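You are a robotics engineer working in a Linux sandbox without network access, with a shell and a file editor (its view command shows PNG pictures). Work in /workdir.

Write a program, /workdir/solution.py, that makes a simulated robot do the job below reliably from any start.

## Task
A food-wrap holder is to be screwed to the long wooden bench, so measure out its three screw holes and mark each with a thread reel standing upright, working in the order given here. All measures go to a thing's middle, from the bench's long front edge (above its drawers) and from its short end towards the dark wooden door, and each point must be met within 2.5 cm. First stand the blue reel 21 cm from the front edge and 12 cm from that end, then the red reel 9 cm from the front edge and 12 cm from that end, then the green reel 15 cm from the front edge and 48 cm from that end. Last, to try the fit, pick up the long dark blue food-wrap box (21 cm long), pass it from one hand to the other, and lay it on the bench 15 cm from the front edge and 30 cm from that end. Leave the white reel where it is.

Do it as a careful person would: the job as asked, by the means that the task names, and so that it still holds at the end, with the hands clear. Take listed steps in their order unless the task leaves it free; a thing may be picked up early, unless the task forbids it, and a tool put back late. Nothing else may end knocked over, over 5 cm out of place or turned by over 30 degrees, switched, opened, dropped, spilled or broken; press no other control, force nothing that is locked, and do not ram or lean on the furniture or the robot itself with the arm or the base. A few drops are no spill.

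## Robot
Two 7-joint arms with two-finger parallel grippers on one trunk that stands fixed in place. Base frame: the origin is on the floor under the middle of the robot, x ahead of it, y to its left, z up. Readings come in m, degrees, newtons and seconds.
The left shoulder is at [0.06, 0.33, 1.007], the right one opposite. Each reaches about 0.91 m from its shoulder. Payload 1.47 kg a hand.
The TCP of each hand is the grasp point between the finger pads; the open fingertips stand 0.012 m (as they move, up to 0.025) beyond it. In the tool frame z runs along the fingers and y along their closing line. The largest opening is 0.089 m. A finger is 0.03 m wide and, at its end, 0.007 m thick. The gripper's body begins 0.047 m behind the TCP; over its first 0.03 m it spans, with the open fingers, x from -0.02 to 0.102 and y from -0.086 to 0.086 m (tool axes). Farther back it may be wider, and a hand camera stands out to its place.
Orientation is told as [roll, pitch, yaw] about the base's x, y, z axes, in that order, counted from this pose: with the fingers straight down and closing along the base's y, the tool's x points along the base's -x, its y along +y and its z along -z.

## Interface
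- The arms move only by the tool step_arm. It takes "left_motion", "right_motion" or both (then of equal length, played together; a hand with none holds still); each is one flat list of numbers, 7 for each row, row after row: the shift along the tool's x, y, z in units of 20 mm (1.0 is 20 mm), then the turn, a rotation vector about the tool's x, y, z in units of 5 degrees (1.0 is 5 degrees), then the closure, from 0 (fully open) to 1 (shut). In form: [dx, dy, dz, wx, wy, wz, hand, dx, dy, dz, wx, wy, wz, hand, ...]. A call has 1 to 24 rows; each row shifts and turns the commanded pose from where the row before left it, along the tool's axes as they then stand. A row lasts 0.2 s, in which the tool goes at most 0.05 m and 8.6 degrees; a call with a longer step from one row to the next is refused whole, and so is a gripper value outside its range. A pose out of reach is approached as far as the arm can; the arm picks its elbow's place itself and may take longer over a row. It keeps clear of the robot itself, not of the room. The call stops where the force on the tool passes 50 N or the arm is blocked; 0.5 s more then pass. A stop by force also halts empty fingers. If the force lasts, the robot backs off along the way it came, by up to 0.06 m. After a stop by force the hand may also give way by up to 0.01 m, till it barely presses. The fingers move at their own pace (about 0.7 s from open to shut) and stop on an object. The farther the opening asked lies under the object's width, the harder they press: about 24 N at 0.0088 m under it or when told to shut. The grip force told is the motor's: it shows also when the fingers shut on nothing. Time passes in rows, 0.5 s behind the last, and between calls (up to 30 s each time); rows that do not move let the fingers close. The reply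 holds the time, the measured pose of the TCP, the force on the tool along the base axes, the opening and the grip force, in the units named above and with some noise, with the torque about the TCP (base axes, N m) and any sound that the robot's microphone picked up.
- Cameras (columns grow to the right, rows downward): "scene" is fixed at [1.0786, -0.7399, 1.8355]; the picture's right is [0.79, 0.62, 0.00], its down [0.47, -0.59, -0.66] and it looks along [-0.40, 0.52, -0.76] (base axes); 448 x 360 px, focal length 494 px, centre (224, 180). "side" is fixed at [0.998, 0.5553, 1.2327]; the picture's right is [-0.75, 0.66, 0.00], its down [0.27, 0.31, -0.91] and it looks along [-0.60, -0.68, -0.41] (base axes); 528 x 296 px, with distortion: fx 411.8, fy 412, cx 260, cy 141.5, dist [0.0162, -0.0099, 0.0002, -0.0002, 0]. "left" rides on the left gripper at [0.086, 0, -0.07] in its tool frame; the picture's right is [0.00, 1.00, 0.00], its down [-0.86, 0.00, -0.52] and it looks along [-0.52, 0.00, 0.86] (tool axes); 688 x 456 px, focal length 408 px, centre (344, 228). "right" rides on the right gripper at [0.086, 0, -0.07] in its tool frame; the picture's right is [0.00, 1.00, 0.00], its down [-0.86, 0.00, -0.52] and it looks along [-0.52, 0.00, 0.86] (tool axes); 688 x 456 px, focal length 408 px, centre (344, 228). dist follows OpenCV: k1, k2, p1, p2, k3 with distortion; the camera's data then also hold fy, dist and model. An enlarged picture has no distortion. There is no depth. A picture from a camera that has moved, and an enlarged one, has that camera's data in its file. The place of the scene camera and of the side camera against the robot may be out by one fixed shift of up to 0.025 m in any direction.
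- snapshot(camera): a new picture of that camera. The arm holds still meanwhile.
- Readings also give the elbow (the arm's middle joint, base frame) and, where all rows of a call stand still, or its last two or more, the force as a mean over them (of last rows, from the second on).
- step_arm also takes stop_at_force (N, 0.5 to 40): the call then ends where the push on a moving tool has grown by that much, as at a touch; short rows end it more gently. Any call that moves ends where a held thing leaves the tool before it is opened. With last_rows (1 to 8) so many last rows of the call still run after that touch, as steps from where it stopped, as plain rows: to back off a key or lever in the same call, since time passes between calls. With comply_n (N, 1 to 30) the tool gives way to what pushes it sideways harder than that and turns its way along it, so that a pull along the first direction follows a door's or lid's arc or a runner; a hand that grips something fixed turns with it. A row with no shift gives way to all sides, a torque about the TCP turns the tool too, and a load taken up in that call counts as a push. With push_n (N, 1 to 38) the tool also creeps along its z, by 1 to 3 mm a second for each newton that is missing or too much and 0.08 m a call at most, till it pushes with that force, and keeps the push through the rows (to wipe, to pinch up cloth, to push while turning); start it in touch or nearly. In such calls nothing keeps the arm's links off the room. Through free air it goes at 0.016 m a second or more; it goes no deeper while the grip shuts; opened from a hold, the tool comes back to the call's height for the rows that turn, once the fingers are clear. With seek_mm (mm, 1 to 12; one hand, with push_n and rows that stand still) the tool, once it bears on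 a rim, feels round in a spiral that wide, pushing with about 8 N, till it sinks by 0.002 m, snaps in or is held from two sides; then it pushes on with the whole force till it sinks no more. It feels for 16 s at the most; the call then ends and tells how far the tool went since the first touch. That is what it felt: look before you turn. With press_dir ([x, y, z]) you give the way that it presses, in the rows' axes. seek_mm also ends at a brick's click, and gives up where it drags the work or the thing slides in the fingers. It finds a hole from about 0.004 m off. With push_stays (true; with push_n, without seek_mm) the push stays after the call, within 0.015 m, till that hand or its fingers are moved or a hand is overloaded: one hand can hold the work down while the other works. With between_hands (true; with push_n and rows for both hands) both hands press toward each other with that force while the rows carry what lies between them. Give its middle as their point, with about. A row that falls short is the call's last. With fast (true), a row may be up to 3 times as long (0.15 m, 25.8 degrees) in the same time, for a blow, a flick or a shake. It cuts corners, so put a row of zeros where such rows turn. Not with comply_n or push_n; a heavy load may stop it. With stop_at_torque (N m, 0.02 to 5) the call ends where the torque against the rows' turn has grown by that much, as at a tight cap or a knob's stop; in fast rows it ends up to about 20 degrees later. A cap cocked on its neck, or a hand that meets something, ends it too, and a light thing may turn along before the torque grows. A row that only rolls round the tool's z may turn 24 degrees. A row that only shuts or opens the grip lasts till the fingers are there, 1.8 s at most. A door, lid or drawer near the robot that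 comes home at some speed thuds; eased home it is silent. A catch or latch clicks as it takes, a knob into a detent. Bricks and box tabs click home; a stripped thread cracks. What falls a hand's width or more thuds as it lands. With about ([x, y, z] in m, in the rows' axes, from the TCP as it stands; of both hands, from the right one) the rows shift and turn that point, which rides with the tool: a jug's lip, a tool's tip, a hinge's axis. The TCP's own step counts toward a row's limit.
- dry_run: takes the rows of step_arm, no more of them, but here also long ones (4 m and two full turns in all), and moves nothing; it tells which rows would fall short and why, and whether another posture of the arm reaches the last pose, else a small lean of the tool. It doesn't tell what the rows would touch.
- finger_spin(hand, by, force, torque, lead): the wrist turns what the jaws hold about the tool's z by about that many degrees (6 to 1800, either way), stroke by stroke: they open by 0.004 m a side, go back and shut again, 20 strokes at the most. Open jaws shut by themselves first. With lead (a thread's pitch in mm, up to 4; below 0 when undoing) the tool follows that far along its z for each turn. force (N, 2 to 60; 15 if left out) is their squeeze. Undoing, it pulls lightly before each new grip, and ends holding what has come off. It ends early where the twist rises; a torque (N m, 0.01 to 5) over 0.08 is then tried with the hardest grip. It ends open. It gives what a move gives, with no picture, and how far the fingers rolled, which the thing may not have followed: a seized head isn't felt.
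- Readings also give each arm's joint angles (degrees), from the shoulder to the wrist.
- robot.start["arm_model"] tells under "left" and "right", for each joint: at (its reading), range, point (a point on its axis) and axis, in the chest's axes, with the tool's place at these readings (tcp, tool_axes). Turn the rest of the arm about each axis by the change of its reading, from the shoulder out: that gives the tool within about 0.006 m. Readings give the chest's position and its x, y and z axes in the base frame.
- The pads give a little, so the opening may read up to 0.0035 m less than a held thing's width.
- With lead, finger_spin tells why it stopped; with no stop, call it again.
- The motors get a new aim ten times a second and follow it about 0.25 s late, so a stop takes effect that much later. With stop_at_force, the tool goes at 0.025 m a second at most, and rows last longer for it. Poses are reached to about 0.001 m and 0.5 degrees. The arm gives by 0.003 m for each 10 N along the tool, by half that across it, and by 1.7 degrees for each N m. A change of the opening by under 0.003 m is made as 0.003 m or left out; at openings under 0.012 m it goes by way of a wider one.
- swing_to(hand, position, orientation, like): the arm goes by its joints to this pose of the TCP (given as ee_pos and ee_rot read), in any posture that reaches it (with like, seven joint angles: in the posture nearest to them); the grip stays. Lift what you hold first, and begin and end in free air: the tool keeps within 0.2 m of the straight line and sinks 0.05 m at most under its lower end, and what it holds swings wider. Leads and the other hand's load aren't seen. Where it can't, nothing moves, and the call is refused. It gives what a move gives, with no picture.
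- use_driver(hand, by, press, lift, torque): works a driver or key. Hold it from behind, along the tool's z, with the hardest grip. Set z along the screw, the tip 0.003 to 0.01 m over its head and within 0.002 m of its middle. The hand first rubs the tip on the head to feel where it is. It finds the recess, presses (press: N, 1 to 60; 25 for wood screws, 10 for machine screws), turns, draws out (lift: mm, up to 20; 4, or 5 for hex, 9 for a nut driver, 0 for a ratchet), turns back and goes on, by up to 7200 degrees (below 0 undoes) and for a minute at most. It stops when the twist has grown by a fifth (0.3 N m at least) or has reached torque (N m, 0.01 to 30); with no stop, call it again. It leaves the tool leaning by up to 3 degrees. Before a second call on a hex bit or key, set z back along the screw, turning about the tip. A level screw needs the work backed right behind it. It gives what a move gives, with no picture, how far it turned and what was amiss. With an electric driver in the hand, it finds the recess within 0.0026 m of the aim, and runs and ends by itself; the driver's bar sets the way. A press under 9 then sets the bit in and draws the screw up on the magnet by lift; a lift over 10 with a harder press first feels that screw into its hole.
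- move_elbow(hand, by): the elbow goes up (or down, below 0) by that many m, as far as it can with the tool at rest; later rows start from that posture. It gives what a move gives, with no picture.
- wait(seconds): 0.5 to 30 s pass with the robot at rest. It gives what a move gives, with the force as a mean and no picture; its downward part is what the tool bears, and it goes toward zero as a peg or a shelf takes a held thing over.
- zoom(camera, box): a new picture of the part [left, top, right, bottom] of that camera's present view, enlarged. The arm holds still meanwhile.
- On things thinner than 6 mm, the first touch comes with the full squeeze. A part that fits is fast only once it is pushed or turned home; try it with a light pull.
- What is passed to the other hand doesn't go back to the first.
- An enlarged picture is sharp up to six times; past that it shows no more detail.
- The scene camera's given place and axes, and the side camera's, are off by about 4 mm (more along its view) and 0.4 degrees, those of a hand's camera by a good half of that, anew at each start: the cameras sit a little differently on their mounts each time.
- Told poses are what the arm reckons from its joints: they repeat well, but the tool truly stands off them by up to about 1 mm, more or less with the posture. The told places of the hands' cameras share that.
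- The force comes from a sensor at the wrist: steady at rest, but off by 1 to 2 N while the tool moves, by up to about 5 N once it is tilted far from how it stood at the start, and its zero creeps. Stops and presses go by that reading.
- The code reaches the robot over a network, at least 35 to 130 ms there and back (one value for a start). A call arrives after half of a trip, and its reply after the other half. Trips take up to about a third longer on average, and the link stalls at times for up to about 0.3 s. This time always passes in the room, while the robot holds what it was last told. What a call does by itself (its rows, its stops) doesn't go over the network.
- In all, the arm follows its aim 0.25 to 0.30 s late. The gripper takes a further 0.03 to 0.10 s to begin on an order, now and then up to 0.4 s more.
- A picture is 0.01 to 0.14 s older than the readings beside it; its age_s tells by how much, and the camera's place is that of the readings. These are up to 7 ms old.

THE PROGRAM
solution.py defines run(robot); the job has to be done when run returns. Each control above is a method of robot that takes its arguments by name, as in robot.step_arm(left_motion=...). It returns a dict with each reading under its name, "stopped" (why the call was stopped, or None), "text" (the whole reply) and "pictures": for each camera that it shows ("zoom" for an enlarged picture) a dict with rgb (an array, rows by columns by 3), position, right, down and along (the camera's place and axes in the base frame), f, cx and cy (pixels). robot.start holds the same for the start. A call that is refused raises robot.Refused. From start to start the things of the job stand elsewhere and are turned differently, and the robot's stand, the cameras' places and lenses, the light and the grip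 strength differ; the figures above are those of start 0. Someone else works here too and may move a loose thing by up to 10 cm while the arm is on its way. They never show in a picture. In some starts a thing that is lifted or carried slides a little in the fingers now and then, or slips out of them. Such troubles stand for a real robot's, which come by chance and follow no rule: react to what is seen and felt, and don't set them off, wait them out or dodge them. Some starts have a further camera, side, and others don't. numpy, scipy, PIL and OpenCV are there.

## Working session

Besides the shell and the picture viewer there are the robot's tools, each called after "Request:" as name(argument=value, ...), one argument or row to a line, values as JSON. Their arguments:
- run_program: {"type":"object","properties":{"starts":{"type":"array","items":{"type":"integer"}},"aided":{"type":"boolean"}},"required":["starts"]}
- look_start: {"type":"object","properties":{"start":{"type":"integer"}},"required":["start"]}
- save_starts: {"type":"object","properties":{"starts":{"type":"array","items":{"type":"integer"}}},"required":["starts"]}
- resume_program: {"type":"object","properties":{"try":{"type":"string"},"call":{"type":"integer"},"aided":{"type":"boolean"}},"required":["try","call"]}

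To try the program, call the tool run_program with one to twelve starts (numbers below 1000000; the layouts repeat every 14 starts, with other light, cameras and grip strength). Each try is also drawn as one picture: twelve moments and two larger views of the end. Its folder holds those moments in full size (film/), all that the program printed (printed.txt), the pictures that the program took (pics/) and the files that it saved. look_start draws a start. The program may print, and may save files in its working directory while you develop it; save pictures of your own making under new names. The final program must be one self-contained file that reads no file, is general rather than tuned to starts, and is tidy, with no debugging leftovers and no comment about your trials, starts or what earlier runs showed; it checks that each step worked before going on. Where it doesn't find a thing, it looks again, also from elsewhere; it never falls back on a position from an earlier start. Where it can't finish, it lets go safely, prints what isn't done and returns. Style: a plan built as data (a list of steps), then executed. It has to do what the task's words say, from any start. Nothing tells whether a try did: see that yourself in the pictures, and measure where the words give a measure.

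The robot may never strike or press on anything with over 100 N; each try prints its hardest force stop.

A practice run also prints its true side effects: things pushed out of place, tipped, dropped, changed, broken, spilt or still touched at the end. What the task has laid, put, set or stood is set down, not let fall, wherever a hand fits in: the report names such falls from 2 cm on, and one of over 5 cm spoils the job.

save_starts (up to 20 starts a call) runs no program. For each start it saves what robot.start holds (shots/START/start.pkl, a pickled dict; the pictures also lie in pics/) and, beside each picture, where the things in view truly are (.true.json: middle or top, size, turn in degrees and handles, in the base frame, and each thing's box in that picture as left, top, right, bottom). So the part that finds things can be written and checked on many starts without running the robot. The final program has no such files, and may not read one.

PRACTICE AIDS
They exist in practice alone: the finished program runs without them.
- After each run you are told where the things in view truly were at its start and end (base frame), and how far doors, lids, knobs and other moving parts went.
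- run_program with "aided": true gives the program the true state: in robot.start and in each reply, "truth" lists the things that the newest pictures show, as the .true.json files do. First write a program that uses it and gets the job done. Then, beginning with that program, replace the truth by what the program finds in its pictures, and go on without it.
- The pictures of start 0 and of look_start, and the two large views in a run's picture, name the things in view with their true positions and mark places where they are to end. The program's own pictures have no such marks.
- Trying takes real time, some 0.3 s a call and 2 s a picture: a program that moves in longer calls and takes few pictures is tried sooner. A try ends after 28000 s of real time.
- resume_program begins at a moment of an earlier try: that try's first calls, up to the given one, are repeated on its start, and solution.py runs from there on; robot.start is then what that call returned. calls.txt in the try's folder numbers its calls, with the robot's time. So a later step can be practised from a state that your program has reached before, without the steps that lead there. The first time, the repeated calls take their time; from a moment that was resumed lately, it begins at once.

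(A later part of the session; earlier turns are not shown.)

```bash
cd /workdir; ls; ls dev src; cat dev/build.sh; cat src/1_head.py
```

```text
dev
pics
runs
shots
solution.py
src
start0
dev:
a.png
aided1.py
base.py
build.sh
data.py
debug.py
kin.py
m_left.png
m_right.png
m_scene.png
m_side.png
mont.py
probe_slip.py
probe_state.py
probe_zoom.py
stats.py
t_clutter.py
t_corner.py
t_ends.py
t_geo.py
t_held.py
t_hoverbox.py
t_plan.py
t_slips.py
t_things.py
vis.py

src:
1_head.py
2_vision.py
3_arms.py
4_plan.py
5_job.py
#!/bin/bash
cd /workdir
cat src/*.py > solution.py
for f in "$@"; do cat dev/$f.py >> solution.py; done
python -c "import ast;ast.parse(open('solution.py').read())" && wc -l solution.py
"""Mark three screw holes on the bench with thread reels, then try the fit with the food-wrap box.

The bench's corner, the reels and the box are found by fitting their shapes to the pictures of the
hand cameras.  PLAN is then worked off in order.  After every action the bench is looked at again,
and the first step that does not hold is done next; so a thing that has slipped, fallen over or been
moved is dealt with like any other.

A hand's pose is [x, y, z, heading, lean].  The heading is the direction of the hand's camera side,
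and the lean tips the fingers from straight down towards it (degrees).  The closing line stays level.
"""
import itertools
import math
from collections import Counter
from contextlib import suppress
from dataclasses import dataclass, replace
from functools import cached_property, lru_cache

import cv2
import numpy as np
from scipy.ndimage import binary_opening
from scipy.spatial import cKDTree
from scipy.spatial.transform import Rotation


@dataclass(frozen=True)
class Step:
    action: str
    thing: str
    from_front: float
    from_end: float


PLAN = [
    Step("stand", "blue reel", from_front=0.21, from_end=0.12),
    Step("stand", "red reel", from_front=0.09, from_end=0.12),
    Step("stand", "green reel", from_front=0.15, from_end=0.48),
    Step("pass and lay", "box", from_front=0.15, from_end=0.30),
]

AIM = 0.012                     # a thing just placed that is farther off than this is placed again
DISTURBED = 0.020               # the same for a thing whose step has been passed
TRIES = 10                      # actions that one step may take

REEL_RADIUS, REEL_HALF = 0.0157, 0.020
THREAD_RADIUS, THREAD_HALF = 0.0135, 0.0155
BOX_HALVES = [(0.105, 0.0225, 0.025), (0.105, 0.025, 0.0225)]   # on either kind of long face

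SIDE = {"left": 1, "right": -1}
OTHER = {"left": "right", "right": "left"}
SHOULDER = {hand: np.array([0.06, 0.33 * side, 1.007]) for hand, side in SIDE.items()}
FULL_OPENING = 0.089


class Trouble(Exception):
    """An action has not gone as planned."""


class FellShort(Trouble):
    """The arm could not follow a move to its end."""


# ---------------------------------------------------------------- geometry

def turned(heading, rise=0.0):
    """Axes whose x points along `heading` and rises by `rise` (degrees; numbers or arrays)."""
    angles = np.stack(np.broadcast_arrays(heading, np.negative(rise)), axis=-1)
    return Rotation.from_euler("ZY", angles, degrees=True).as_matrix()


def tool_axes(pose):
    return turned(pose[3], pose[4]) * [1, -1, -1]


def wrap(angle, period=360.0):
    return (angle + period / 2) % period - period / 2


def azimuth(hand, point):
    """The direction from the hand's shoulder to the point."""
    x, y = point[:2] - SHOULDER[hand][:2]
    return math.degrees(math.atan2(y, x))


def untwisted(hand, point, heading):
    """The heading, counted the way round that the wrist can take at this point."""
    return azimuth(hand, point) + wrap(heading - azimuth(hand, point))


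def raised(pose, by):
    return pose + [0, 0, by, 0, 0]


def backed(pose, by):
    """The pose drawn back along the fingers."""
    return pose - np.r_[by * tool_axes(pose)[:, 2], 0, 0]


def bringing(point, pose, target, heading, lean):
    """The pose with this heading and lean that brings a point, held as at `pose`, to `target`."""
    held = (point - pose[:3]) @ tool_axes(pose)
    return np.r_[target - tool_axes([0, 0, 0, heading, lean]) @ held, heading, lean]


def grid(*axes):
    return np.stack(np.meshgrid(*axes, indexing="ij"), axis=-1).reshape(-1, len(axes))


@dataclass(frozen=True)
class Bench:
    corner: np.ndarray          # where the front edge meets the door end, on the top
    heading: float              # direction from the front edge to the back

    @property
    def top(self):
        return self.corner[2]

    def point(self, from_front, from_end, height=0.0):
        local = np.stack(np.broadcast_arrays(from_front, np.negative(from_end), height), axis=-1)
        return self.corner + local @ turned(self.heading).T

    def measures(self, point):
        """Distances from the front edge and from the door end."""
        return ((point - self.corner) @ turned(self.heading))[..., :2] * [1, -1]


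@dataclass(frozen=True)
class Thing:
    """A reel or the box.  Its own x is its long axis, so an upright reel has a rise of 90."""
    name: str
    centre: np.ndarray
    heading: float
    rise: float
    half: tuple = (REEL_HALF, REEL_RADIUS, REEL_RADIUS)

    @cached_property
    def axes(self):
        return turned(self.heading, self.rise)

    @property
    def upright(self):
        return abs(self.rise) > 45

    def distance(self, points):
        """How far the points are from the surface (below 0: inside)."""
        local = np.abs((points - self.centre) @ self.axes)
        if self.name == "box":
            beyond = local - self.half
        else:
            beyond = np.stack([local[..., 0], np.hypot(local[..., 1], local[..., 2])], -1) - self.half[:2]
        return np.linalg.norm(np.maximum(beyond, 0), axis=-1) + np.minimum(beyond.max(axis=-1), 0)

    def corners(self, margin=0.0):
        return self.centre + (grid(*[(-1, 1)] * 3) * np.add(self.half, margin)) @ self.axes.T

    def spine(self):
        """Points along the long axis."""
        length = self.half[0] - self.half[1]
        return self.centre + np.linspace(-length, length, 2 + int(length / 0.01))[:, None] * self.axes[:, 0]


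def fingertip(opening):
    """How far the fingertips stand beyond the TCP."""
    return 0.025 - 0.013 * (opening / FULL_OPENING) ** 3


def finger_blocks(opening):
    """Both fingers with their links, as (x, y, z) ranges in the tool's frame."""
    tip, inner = fingertip(opening), opening / 2
    parts = [(0.007, tip - 0.018, tip), (0.014, tip - 0.045, tip - 0.018), (0.034, -0.047, tip - 0.045)]
    return [((-0.015, 0.015), (side * inner, side * (inner + thick)), (near, far))
            for side in (-1, 1) for thick, near, far in parts]
```

```bash
cd /workdir; cat src/2_vision.py
```

```text
# ---------------------------------------------------------------- pictures

CORNER_SEEN, REEL_SEEN, BOX_SEEN, BOX_SEEN_WHOLE = 0.35, 0.32, 0.25, 0.62   # least scores of fits to believe
TABLE_HEIGHT = 0.8          # a first guess; the top is then felt for


def ramp(value, middle, width):
    return np.clip((value - middle) / width, -1, 1).astype(np.float32)


class View:
    """A picture of a hand camera, and what its pixels speak for (+1) or against (-1)."""

    def __init__(self, picture, tcp, axes, opening):
        self.eye = np.asarray(picture["position"], float)
        self.axes = np.array([picture["right"], picture["down"], picture["along"]], float).T
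        self.focal = float(picture["f"])
        self.middle = np.array([picture["cx"], picture["cy"]], float) - 0.5
        red, green, blue = cv2.split(np.log(cv2.GaussianBlur(picture["rgb"].astype(np.float32), (0, 0), 0.8) + 8))
        self.tints = np.dstack([red - green, blue - green, green])
        self.clear = np.ones(green.shape, np.float32)
        for block in finger_blocks(opening):
            self.blank(self.clear, tcp + grid(*block) @ axes.T, margin=5)
        self.edges = self.edge_directions()
        self.evidence = {}

    def pixels(self, points):
        local = (points - self.eye) @ self.axes
        return self.middle + self.focal * local[..., :2] / np.maximum(local[..., 2:], 1e-3)

    def sample(self, image, points):
        """The image's values at a table of points in space; 0 outside the picture."""
        where = np.clip(self.pixels(points), -99, 9999).astype(np.float32)
        return cv2.remap(image, where, None, cv2.INTER_LINEAR)

    def blank(self, image, points, margin):
        """Zero the image over the outline of the points."""
        hull = cv2.convexHull(np.clip(self.pixels(points), -9999, 9999).round().astype(np.int32))
        cv2.fillConvexPoly(image, hull, 0)
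        cv2.polylines(image, [hull], True, 0, 2 * margin)

    def forget(self, thing):
        """Let the pixels of a known thing speak for nothing else."""
        for name, image in self.evidence.items():
            if thing.name == "box" or name == "bare wood":
                self.blank(image, thing.corners(margin=0.006), margin=1)

    def edge_directions(self):
        """Per pixel the edge's normal as a doubled angle, of a length from 0 (flat) to 1."""
        smooth = cv2.GaussianBlur(self.tints * np.float32([1, 1, 0.4]), (0, 0), 1.0)
        down, right = np.gradient(smooth, axis=(0, 1))
        xx, yy, xy = (right * right).sum(2), (down * down).sum(2), (right * down).sum(2)
        return np.dstack([xx - yy, 2 * xy]) * (self.clear / (xx + yy + 0.014 ** 2))[..., None]

    def outline(self, points, tangents):
        """How well edges run through the points along the tangents, from -1 to 1."""
        run = self.pixels(points + 1e-3 * tangents) - self.pixels(points)
        twice = 2 * np.arctan2(run[..., 1], run[..., 0])
        edges = self.sample(self.edges, points)
        return -(edges[..., 0] * np.cos(twice) + edges[..., 1] * np.sin(twice))

    def read_colours(self, bench):
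        """Tell the things' colours apart, with the bare wood of the bench as the reference."""
        spots = bench.point(*grid(np.arange(0.02, 0.32, 0.006), np.arange(0.02, 1.0, 0.006)).T)[None]
        tints = self.sample(self.tints, spots)[self.sample(self.clear, spots) > 0.99]
        wood = tints[tints[:, 0] - tints[:, 1] > 0.15]
        if len(wood) < 20:
            wood = self.tints[self.clear > 0]
        red, blue, light = np.moveaxis(self.tints - np.median(wood, axis=0), 2, 0)
        blueness, dark = blue - 0.4 * red, ramp(-light, 0.1, 0.15)
        redness = red + 0.5 * blue
        colours = {
            "box": ramp(blueness, 0.38, 0.25),
            "blue reel": np.minimum(ramp(blueness, 0.47, 0.15), dark),
            "red reel": np.minimum(ramp(redness, 0.27, 0.15), dark),
            "green reel": ramp(-redness, 0.16, 0.1),
            "bare wood": np.minimum(ramp(-np.abs(blueness), -0.17, 0.05), ramp(-np.abs(red), -0.2, 0.05)),
        }
        self.evidence = {name: image * self.clear for name, image in colours.items()}
        return self


def climb(score, start, spread, rounds=12, trials=96):
    """Cross-entropy search near `start` for the parameters with the best score."""
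    random = np.random.default_rng(0)
    mean, scatter = np.array(start, float), np.diag(np.square(spread))
    for _ in range(rounds):
        tried = random.multivariate_normal(mean, scatter, trials)
        tried[0] = mean
        best = tried[np.argsort(-score(tried))[:trials // 8]]
        scatter = 0.3 * scatter + 0.7 * (best - mean).T @ (best - mean) / len(best)
        mean = best.mean(axis=0)
    return mean, float(score(mean[None])[0])


def sight_corner(view):
    """The corner that two long edges make round a plain surface: (eye, score, point on the ray, heading)."""
    def best_corner(middle, heading, cell, span):
        front, end, gap = round(0.26 / cell), round(0.18 / cell), round(0.012 / cell)
        count = 2 * round(span / cell) + 1
        us, vs = np.arange(count + end) * cell - span, np.arange(count + front) * cell - span
        frame = Bench(middle, heading)
        points = frame.point(us[:, None], vs[None, :])
        seen = view.sample(view.clear, points)
        along_front = view.outline(points, turned(heading)[:, 1])
        along_end = view.outline(points, turned(heading)[:, 0])

        def mean(values, rows, columns):
            def total(image):
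                sums = cv2.integral(np.float64(image))
                part = [sums[i:i + count, j:j + count] for i in rows for j in columns]
                return part[0] - part[1] - part[2] + part[3]
            size = (rows[1] - rows[0]) * (columns[1] - columns[0])
            return total(values) / np.maximum(total(seen), 0.6 * size)

        front_edge, end_edge = mean(along_front, (0, 1), (gap, front)), mean(along_end, (gap, end), (0, 1))
        plain = 1 - mean(np.abs(along_front), (gap, end // 2), (gap, front // 2))
        score = np.sqrt(np.maximum(front_edge, 0) * np.maximum(end_edge, 0)) * plain ** 2
        i, j = np.unravel_index(score.argmax(), score.shape)
        return score[i, j], frame.point(us[i], vs[j]), heading

    below = np.r_[view.eye[:2], TABLE_HEIGHT]
    _, corner, heading = max((best_corner(below, h, 0.003, 0.33) for h in np.arange(-15, 15.1, 1.5)),
                             key=lambda found: found[0])
    return (view.eye, *max((best_corner(corner, heading + h, 0.0007, 0.007) for h in np.arange(-1.6, 1.61, 0.2)),
                           key=lambda found: found[0]))


def find_bench(sights):
    """The bench and the point it is seen from, if two sights of its corner meet at a table's height."""
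    for pair in itertools.combinations([sight for sight in sights if sight[1] > CORNER_SEEN], 2):
        (eye_a, _, corner_a, heading_a), (eye_b, _, corner_b, heading_b) = pair
        rays = np.array([corner_a - eye_a, eye_b - corner_b]).T
        lengths = np.linalg.lstsq(rays, eye_b - eye_a, rcond=None)[0]
        on_a, on_b = eye_a + lengths[0] * rays[:, 0], eye_b - lengths[1] * rays[:, 1]
        meet = np.linalg.norm(on_a - on_b) < 0.005 and abs(heading_a - heading_b) < 1.5
        if meet and abs(on_a[2] - TABLE_HEIGHT) < 0.12:
            return Bench((on_a + on_b) / 2, (heading_a + heading_b) / 2), (eye_a + eye_b) / 2
    return None, None


def reel_scores(view, name, centres, axes):
    """For each supposed reel, how well its thread's colour and its near flange's rim are borne out."""
    sight = view.eye - centres
    sight /= np.linalg.norm(sight, axis=1, keepdims=True)
    axes = axes * np.where((sight * axes).sum(1, keepdims=True) < 0, -1, 1)
    end_on = (sight * axes).sum(1, keepdims=True)
    side_on = np.sqrt(np.maximum(1 - end_on ** 2, 1e-6))
    facing = ((sight - end_on * axes) / side_on)[:, None]
    centres, axes = centres[:, None], axes[:, None]
    across = np.cross(axes, facing)

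    even = np.arange(0.05, 1, 0.1)
    aside, along = grid(THREAD_RADIUS * (2 * even - 1), even).T
    out = np.sqrt(THREAD_RADIUS ** 2 - aside ** 2)
    overhang = np.sqrt(REEL_RADIUS ** 2 - aside ** 2) - out
    shown = np.maximum(2 * THREAD_HALF - overhang * end_on / side_on, 0)
    points = centres + aside[:, None] * across + out[:, None] * facing + (along * shown - THREAD_HALF)[..., None] * axes
    weight = shown / (2 * THREAD_HALF) * side_on * np.minimum(side_on / 0.55, 1) ** 2     # colour fades at a graze
    thread = (view.sample(view.evidence[name], points) * weight).mean(1)

    angles = np.linspace(0, 2 * np.pi, 40, endpoint=False)[:, None]
    spokes = np.cos(angles) * facing + np.sin(angles) * across
    rim = view.outline(centres + REEL_HALF * axes + REEL_RADIUS * spokes, np.cross(axes, spokes))
    return thread + 0.7 * rim.mean(1) * end_on[:, 0]


def lone_patch(view, name, spots):
    """For each spot, how much of the reel's colour is on it and not round about it."""
    angles = np.linspace(0, 2 * np.pi, 16, endpoint=False)[:, None]
    ring = np.cos(angles) * view.axes[:, 0] + np.sin(angles) * view.axes[:, 1]
    colour = np.maximum(view.evidence[name], 0)
    within, around = (view.sample(colour, spots[:, None] + radius * ring).mean(1) for radius in (0.007, 0.032))
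    return within - 1.5 * around


def share_of_views(views, spots):
    """How many views' worth of sight there is of each spot; at least one."""
    return np.maximum(sum(view.sample(view.clear, spots[:, None])[:, 0] for view in views), 1)


def fit_reel(views, bench, guess, spread):
    """The reel near `guess` that fits best, standing or lying as the guess does, and its score."""
    height = bench.top + (REEL_HALF if guess.upright else REEL_RADIUS)

    def score(tried):
        centres = np.c_[tried[:, :2], np.full(len(tried), height)]
        axes = turned(tried[:, 2], guess.rise)[..., 0]
        return sum(reel_scores(view, guess.name, centres, axes) for view in views)

    start = [*guess.centre[:2], guess.heading]
    (x, y, heading), quality = climb(score, start, [spread, spread, 0 if guess.upright else 15])
    reel = replace(guess, centre=np.array([x, y, height]), heading=heading)
    return reel, quality / share_of_views(views, reel.centre[None])[0]


def fit_any_reel(views, bench, name, near):
    """The reel near a point, whether it stands or lies, and its score."""
    guesses = [Thing(name, near, 0, 90)] + [Thing(name, near, heading, 0) for heading in (0, 45, 90, 135)]
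    return max((fit_reel(views, bench, guess, 0.006) for guess in guesses), key=lambda fit: fit[1])


def find_reel(views, bench, name):
    """The best of the likeliest places for a reel of that colour, and its score."""
    spots = bench.point(*grid(np.arange(0.01, 0.42, 0.005), np.arange(0.01, 0.95, 0.005)).T, 0.018)
    patches = sum(lone_patch(view, name, spots) for view in views) / share_of_views(views, spots)
    fits = [(None, 0.0)]
    enough = max(0.08, 0.4 * patches.max())
    while patches.max() > enough and len(fits) <= 4:
        near, patch = spots[patches.argmax()], patches.max()
        reel, quality = fit_any_reel(views, bench, name, near)
        fits.append((reel, min(quality, 2 * patch)))
        patches[np.linalg.norm(spots - near, axis=1) < 0.03] = -1
    return max(fits, key=lambda fit: fit[1])


def box_scores(view, centres, axes, half, pitch):
    """For each supposed box, the blue within its outline less the wood, as a share of one long face."""
    total = 0
    for normal in range(3):
        counts = [1 if k == normal else math.ceil(2 * half[k] / pitch) for k in range(3)]
        face = grid(*[((np.arange(n) + 0.5) / n * 2 - 1) * h for n, h in zip(counts, half)])
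        outward = axes[..., normal] * np.sign(((view.eye - centres) * axes[..., normal]).sum(1, keepdims=True))
        points = (centres + half[normal] * outward)[:, None] + face @ axes.transpose(0, 2, 1)
        sight = view.eye - points
        range_ = np.linalg.norm(sight, axis=2)
        seen = np.maximum((sight * outward[:, None]).sum(2), 0) / range_ ** 3
        total += (view.sample(view.evidence["box"], points) * seen).mean(1) * np.prod(half) / half[normal]
    return total * np.sum((view.eye - centres.mean(axis=0)) ** 2) / (half[0] * half[1])


def fit_box(views, guess, along, aside=0.0, height=0.0, heading=0.0, rise=0.0):
    """The box near `guess` that fits best, and its score; the arguments tell how far the guess may be out."""
    level = turned(guess.heading)

    def score(tried):
        centres = guess.centre + tried[:, :3] @ level.T
        axes = turned(guess.heading + tried[:, 3], guess.rise + tried[:, 4])
        fit = np.mean([box_scores(view, centres, axes, guess.half, 0.004) for view in views], axis=0)
        return fit - 2 * np.abs(tried[:, 0])        # where neither end is in sight, the guess stands

    best, quality = climb(score, np.zeros(5), [along, aside, height, heading, rise], rounds=16)
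    return replace(guess, centre=guess.centre + level @ best[:3], heading=guess.heading + best[3],
                   rise=guess.rise + best[4]), quality


def find_box(views, bench):
    half = BOX_HALVES[0]
    tried = grid(np.arange(0.0, 0.42, 0.02), np.arange(0.04, 1.1, 0.02), np.arange(0, 180, 15))
    centres, axes = bench.point(tried[:, 0], tried[:, 1], half[2]), turned(tried[:, 2])
    best = np.sum([box_scores(view, centres, axes, half, 0.018) for view in views], axis=0).argmax()
    guesses = [Thing("box", np.r_[centres[best, :2], bench.top + half[2]], tried[best, 2], 0, half)
               for half in BOX_HALVES]
    return max((fit_box(views, guess, along=0.015, aside=0.008, heading=6) for guess in guesses),
               key=lambda fit: fit[1])




def find_clutter(views, bench):
    """Points that fill whatever stands where no view shows bare wood, the white reel included."""
    us, vs = np.arange(0.03, 0.50, 0.006), np.arange(0.03, 1.0, 0.006)
    solid, points = np.ones((len(us), len(vs)), bool), []
    for height in np.arange(0.02, 0.13, 0.02):
        spots = bench.point(us[:, None], vs[None, :], height)
        wood = np.array([view.sample(view.evidence["bare wood"], spots) for view in views])
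        solid = binary_opening(solid & (wood.max(axis=0) < 0.1) & (wood.min(axis=0) < -0.5), np.ones((2, 2)))
        points += [spots[solid], spots[solid] + [0, 0, 0.02]]
    return np.concatenate(points)


def recognise(views, bench, known):
    """The known things, and those others of the plan that the views show well enough."""
    things = {}
    for name in sorted((step.thing for step in PLAN), key=lambda name: name != "box"):
        if name in known:
            thing, quality = known[name], 1
        else:
            thing, quality = find_box(views, bench) if name == "box" else find_reel(views, bench, name)
        if quality > (BOX_SEEN if name == "box" else REEL_SEEN):
            things[name] = thing
            for view in views:
                view.forget(thing)
    return things


def look_closely(view, bench, thing):
    """The thing as a view from just above it shows it, or None if it is not there as it was."""
    if thing.name == "box":
        seen, quality = fit_box([view], thing, along=0.008, aside=0.006, heading=4)
        return seen if quality > BOX_SEEN_WHOLE else None
    seen, quality = fit_any_reel([view], bench, thing.name, thing.centre)
    return seen if quality > REEL_SEEN and seen.upright == thing.upright else None
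```

```bash
cd /workdir; cat src/3_arms.py src/4_plan.py
```

```text
# ---------------------------------------------------------------- arms

class Arms:
    """The robot, moved by poses; a move that does not arrive raises Trouble."""

    def __init__(self, robot):
        self.robot = robot
        self.state = robot.start
        self.asked = {hand: self.opening(hand) for hand in SIDE}

    def call(self, control, **arguments):
        try:
            return getattr(self.robot, control)(**arguments)
        except self.robot.Refused as refusal:
            raise Trouble(f"{control} was refused ({refusal})") from refusal

    def frame(self, hand):
        turn = Rotation.from_euler("xyz", self.state[f"{hand}_ee_rot"], degrees=True)
        return np.array(self.state[f"{hand}_ee_pos"]), turn.as_matrix() * [-1, 1, -1]

    def joints(self, hand):
        return np.array(self.state[f"{hand}_joint angles"])

    def pose(self, hand):
        tcp, axes = self.frame(hand)
        heading, lean = np.degrees([math.atan2(axes[0, 1], -axes[1, 1]), math.atan2(axes[2, 0], -axes[2, 2])])
        roughly = azimuth(hand, tcp) + SIDE[hand] * self.joints(hand)[6]
        return np.r_[tcp, roughly + wrap(heading - roughly), lean]

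    def opening(self, hand):
        return min(self.state[f"{hand}_opening"], FULL_OPENING)

    def holds(self, hand):
        return self.opening(hand) > 0.015 and self.state[f"{hand}_finger_force"] > 2

    def is_at(self, hand, pose):
        error = np.abs(self.pose(hand) - pose)
        return error[:3].max() < 0.004 and error[3:].max() < 3

    def look(self, hand):
        picture = self.call("snapshot", camera=hand)["pictures"][hand]
        return View(picture, *self.frame(hand), self.opening(hand))

    def rows(self, hand, way, pace, turn):
        """The rows that lead through the poses, `pace` metres and `turn` degrees long at most."""
        tcp, axes = self.frame(hand)
        rows = []
        for begin, end in zip([self.pose(hand), *way], way):
            change = end - begin
            count = math.ceil(max(np.linalg.norm(change[:3]) / pace, np.linalg.norm(change[3:]) / turn, 1))
            for pose in np.linspace(begin, end, count + 1)[1:]:
                twist = Rotation.from_matrix(axes.T @ tool_axes(pose)).as_rotvec(degrees=True)
                rows.append([*(pose[:3] - tcp) @ axes / 0.02, *twist / 5, 1 - self.asked[hand] / FULL_OPENING])
                tcp, axes = pose[:3], tool_axes(pose)
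        return np.array(rows)

    def play(self, hand, rows, **options):
        """Play the rows; tell why they were stopped, if they were."""
        for first in range(0, len(rows), 24):
            motion = {f"{hand}_motion": rows[first:first + 24].ravel().tolist()}
            self.state = self.call("step_arm", **motion, **options)
            if self.state["stopped"]:
                return self.state["stopped"]
        return None

    def can_follow(self, hand, way):
        with suppress(Trouble):
            motion = {f"{hand}_motion": self.rows(hand, way, 0.3, 70).ravel().tolist()}
            return "fall short" not in self.call("dry_run", **motion)["text"]
        return False

    def move(self, hand, *way, opening=None, pace=0.04, turn=7.5, **options):
        if opening is not None:
            self.asked[hand] = opening
        for poses in (way, way[-1:]):
            stopped = self.play(hand, self.rows(hand, poses, pace, turn), **options)
            if stopped:
                raise Trouble(stopped.split(";")[0])
            if self.is_at(hand, way[-1]):
                return
        raise FellShort(f"the {hand} hand has fallen short of its aim")

    def feel_down(self, hand, pose):
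        """Go slowly down to the pose; tell whether something was touched on the way."""
        stopped = self.play(hand, self.rows(hand, [pose], 0.004, 2), stop_at_force=4)
        return bool(stopped)

    def grip(self, hand, opening):
        self.asked[hand] = opening
        self.play(hand, np.array([[0, 0, 0, 0, 0, 0, 1 - opening / FULL_OPENING]]))

    def swing(self, hand, pose, joints):
        """Go to the pose by the joints, into the posture nearest to the given one."""
        turn = Rotation.from_matrix(tool_axes(pose) * [-1, 1, -1]).as_euler("xyz", degrees=True)
        self.state = self.call("swing_to", hand=hand, position=pose[:3].tolist(), orientation=turn.tolist(),
                               like=joints)


# ---------------------------------------------------------------- choosing grips and ways

HIGH, HOVER, CARRY = 0.16, 0.065, 0.06      # heights over a grip: to travel, to look and to carry
BOX_GRIP, BOX_LEAN = 0.06, 40               # each hand holds the box so far from its middle, so leaning
FIRM, LIGHT = 0.008, 0.002                  # how far under its width the fingers are told to close on the box
RIGHTING = 80                               # a lying reel is turned so far up, and then settles by itself
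ROOMY = 0.06                                # a wider gap than this is no better


@dataclass(frozen=True)
class Transfer:
    hand: str
    opening: float
    pick: np.ndarray
    put: np.ndarray
    place: Thing


@lru_cache
def hand_points(opening):
    """Points on the fingers, the gripper's body, its camera and the wrist, in the tool's frame."""
    blocks = finger_blocks(opening) + [((-0.02, 0.102), (-0.086, 0.086), (-0.077, -0.047)),
                                       ((0.06, 0.115), (-0.03, 0.03), (-0.11, -0.06))]
    points = [grid(*[np.linspace(a, b, 2 + int(abs(b - a) / 0.016)) for a, b in block]) for block in blocks]
    angles = np.linspace(0, 2 * np.pi, 24, endpoint=False)
    for back, radius in ((0.10, 0.05), (0.14, 0.055), (0.19, 0.10), (0.247, 0.13)):
        points.append(np.c_[radius * np.cos(angles), radius * np.sin(angles), np.full(24, -back)])
    return np.concatenate(points)


def stretch(hand, pose):
    """The distance from the shoulder to the wrist, which cannot pass 0.645 m."""
    along = tool_axes(pose)[:, 2]
    reach = pose[:3] - 0.247 * along - SHOULDER[hand]
    return math.hypot(reach @ along, np.linalg.norm(np.cross(reach, along)) - 0.076)


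def grips(thing):
    """The (heading, lean, width) of every way to take hold of the thing."""
    if thing.name == "box":
        return [(thing.heading + turn, BOX_LEAN, 2 * thing.half[1]) for turn in (0, 180)]
    if thing.upright:
        return [(heading, lean, 2 * REEL_RADIUS) for heading in range(0, 360, 15) for lean in range(0, 50, 8)]
    return [(thing.heading + turn, lean, 2 * (REEL_HALF if turn % 180 else REEL_RADIUS))
            for turn in range(0, 360, 90) for lean in range(-25, 50, 10)]


def grip_pose(hand, thing, heading, lean):
    heading = untwisted(hand, thing.centre, heading)
    if thing.name == "box":
        return np.r_[thing.centre + turned(heading) @ [-BOX_GRIP, 0, 0.008], heading, lean]
    along = tool_axes([0, 0, 0, heading, lean])[:, 2]
    height = 0.005 - fingertip(2 * REEL_RADIUS) * along[2] + 0.015 * math.hypot(*along[:2])   # tips just clear
    over_middle = height - (REEL_HALF if thing.upright else REEL_RADIUS)
    return np.r_[thing.centre + along * over_middle / along[2], heading, lean]


def put_poses(hand, thing, pick, place):
    """The poses in which the thing, taken at `pick`, comes to be as `place`."""
    righted = place.upright and not thing.upright
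    if righted and (pick[4] > 0 or abs(wrap(pick[3] - thing.heading, 180)) > 1):
        return []
    headings = range(0, 360, 15) if place.upright else pick[3] + place.heading - thing.heading + np.array([0, 180])
    return [bringing(thing.centre, pick, place.centre, untwisted(hand, place.centre, heading),
                     pick[4] + RIGHTING * righted) for heading in headings]


class Scene:
    """What is on the bench, as last seen."""

    def __init__(self, bench, things, clutter):
        self.bench, self.things = bench, things
        self.clutter = cKDTree(clutter)

    def gap(self, points, handled=None):
        """How near the points come to anything on the bench but the handled thing."""
        gaps = [thing.distance(points).min() for thing in self.things.values() if thing.name != handled]
        return min(ROOMY, self.clutter.query(points, distance_upper_bound=ROOMY)[0].min(), *gaps)

    def room(self, place):
        """The free space round a thing that were at this place."""
        return self.gap(place.spine(), place.name) - place.half[1]

    def hand_gap(self, pose, opening, handled):
        points = pose[:3] + hand_points(opening) @ tool_axes(pose).T
        over_bench = self.bench.measures(points)[:, 0] > -0.02
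        return -math.inf if (points[over_bench, 2] < self.bench.top).any() else self.gap(points, handled)

    def cost(self, hand, pose, opening, handled):
        """How tight and how awkward a pose is; endless if it is out of reach or meets something."""
        reach = max(stretch(hand, pose), stretch(hand, raised(pose, HIGH)))
        gap = self.hand_gap(pose, opening, handled) if reach < 0.64 else -math.inf
        if gap < 0:
            return math.inf
        twist = pose[3] - azimuth(hand, pose)
        terms = [max(0.018 - gap, 0) / 0.006, max(reach - 0.60, 0) / 0.015, twist / 80, pose[4] / 45]
        return float(np.square(terms).sum())

    def transfers(self, thing, places, hands):
        """The ways to move the thing to one of the places, the best first."""
        def best_two(hand, poses, opening):
            costs = [(self.cost(hand, pose, opening, thing.name), pose) for pose in poses]
            return sorted((pair for pair in costs if pair[0] < math.inf), key=lambda pair: pair[0])[:2]

        kinds = {}
        for heading, lean, width in grips(thing):
            kinds.setdefault((lean, width), []).append(heading)
        found = []
        for play, penalty in ((0.026, 0), (0.014, 5)):
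            for hand, ((lean, width), headings) in itertools.product(hands, kinds.items()):
                picks = best_two(hand, [grip_pose(hand, thing, heading, lean) for heading in headings], width + play)
                for (pick_cost, pick), place in itertools.product(picks, places):
                    for put_cost, put in best_two(hand, put_poses(hand, thing, pick, place), width + play):
                        cost = pick_cost + put_cost + penalty + 5 * np.linalg.norm(place.centre - thing.centre)
                        found.append((cost, Transfer(hand, width + play, pick, put, place)))
            if any(cost < 5 for cost, _ in found):
                break
        return [transfer for _, transfer in sorted(found, key=lambda pair: pair[0])]

    def place(self, thing, from_front, from_end, heading, upright):
        """The thing as it would rest at these measures."""
        centre = self.bench.point(from_front, from_end, thing.half[0 if upright else 2])
        return replace(thing, centre=centre, heading=self.bench.heading + heading, rise=90 if upright else 0)

    def spare_places(self, thing, upright, kept_free=()):
        """A few roomy places along the front of the bench, the nearest first."""
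        rows = (0.14,) if thing.name == "box" else (0.07, 0.11)
        places = [self.place(thing, u, v, 0, upright) for u, v in grid(rows, np.arange(0.08, 0.85, 0.05))]
        places = [place for place in places if self.room(place) > 0.025
                  and all(other.distance(place.spine()).min() > ROOMY for other in kept_free)]
        return sorted(places, key=lambda place: np.linalg.norm(place.centre - thing.centre))[:8]

    def route(self, thing, transfer):
        """Poses that carry the thing from pick to put, round the other things rather than over them."""
        pick, put = transfer.pick, transfer.put
        begin = np.r_[self.bench.measures(thing.centre), pick[3]]
        end = np.r_[self.bench.measures(transfer.place.centre), put[3]]

        def pose_at(u, v, heading):
            centre = self.bench.point(u, v, thing.centre[2] - self.bench.top + CARRY)
            return bringing(thing.centre, pick, centre, heading, pick[4])

        def cost(stops):
            total = 0
            for a, b in zip(stops, stops[1:]):
                length = np.linalg.norm((b - a) * [1, 1, 0.001]) / 6
                for u, v, heading in np.linspace(a, b, 6):
                    below = self.place(thing, u, v, thing.heading + heading - pick[3], thing.upright)
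                    near = max(0.035 - self.room(below), 0) + max(0.08 - u, 0)
                    pose = pose_at(u, v, heading)
                    blocked = (self.hand_gap(pose, transfer.opening, thing.name) < 0.01
                               or stretch(transfer.hand, pose) > 0.625)
                    total += length * (1 + near / 0.005 + 100 * blocked)
            return total

        routes = [np.array([begin, end])]
        for lane, share in grid(np.arange(0.08, 0.23, 0.035), (0.0, 0.25)):
            turn_offs = [[lane, np.interp(k, (0, 1), (begin[1], end[1])), end[2]] for k in (share, 0.75)]
            routes.append(np.array([begin, *turn_offs, end]))
        return [pose_at(*stop) for stop in min(routes, key=cost)] + [raised(put, CARRY)]
```

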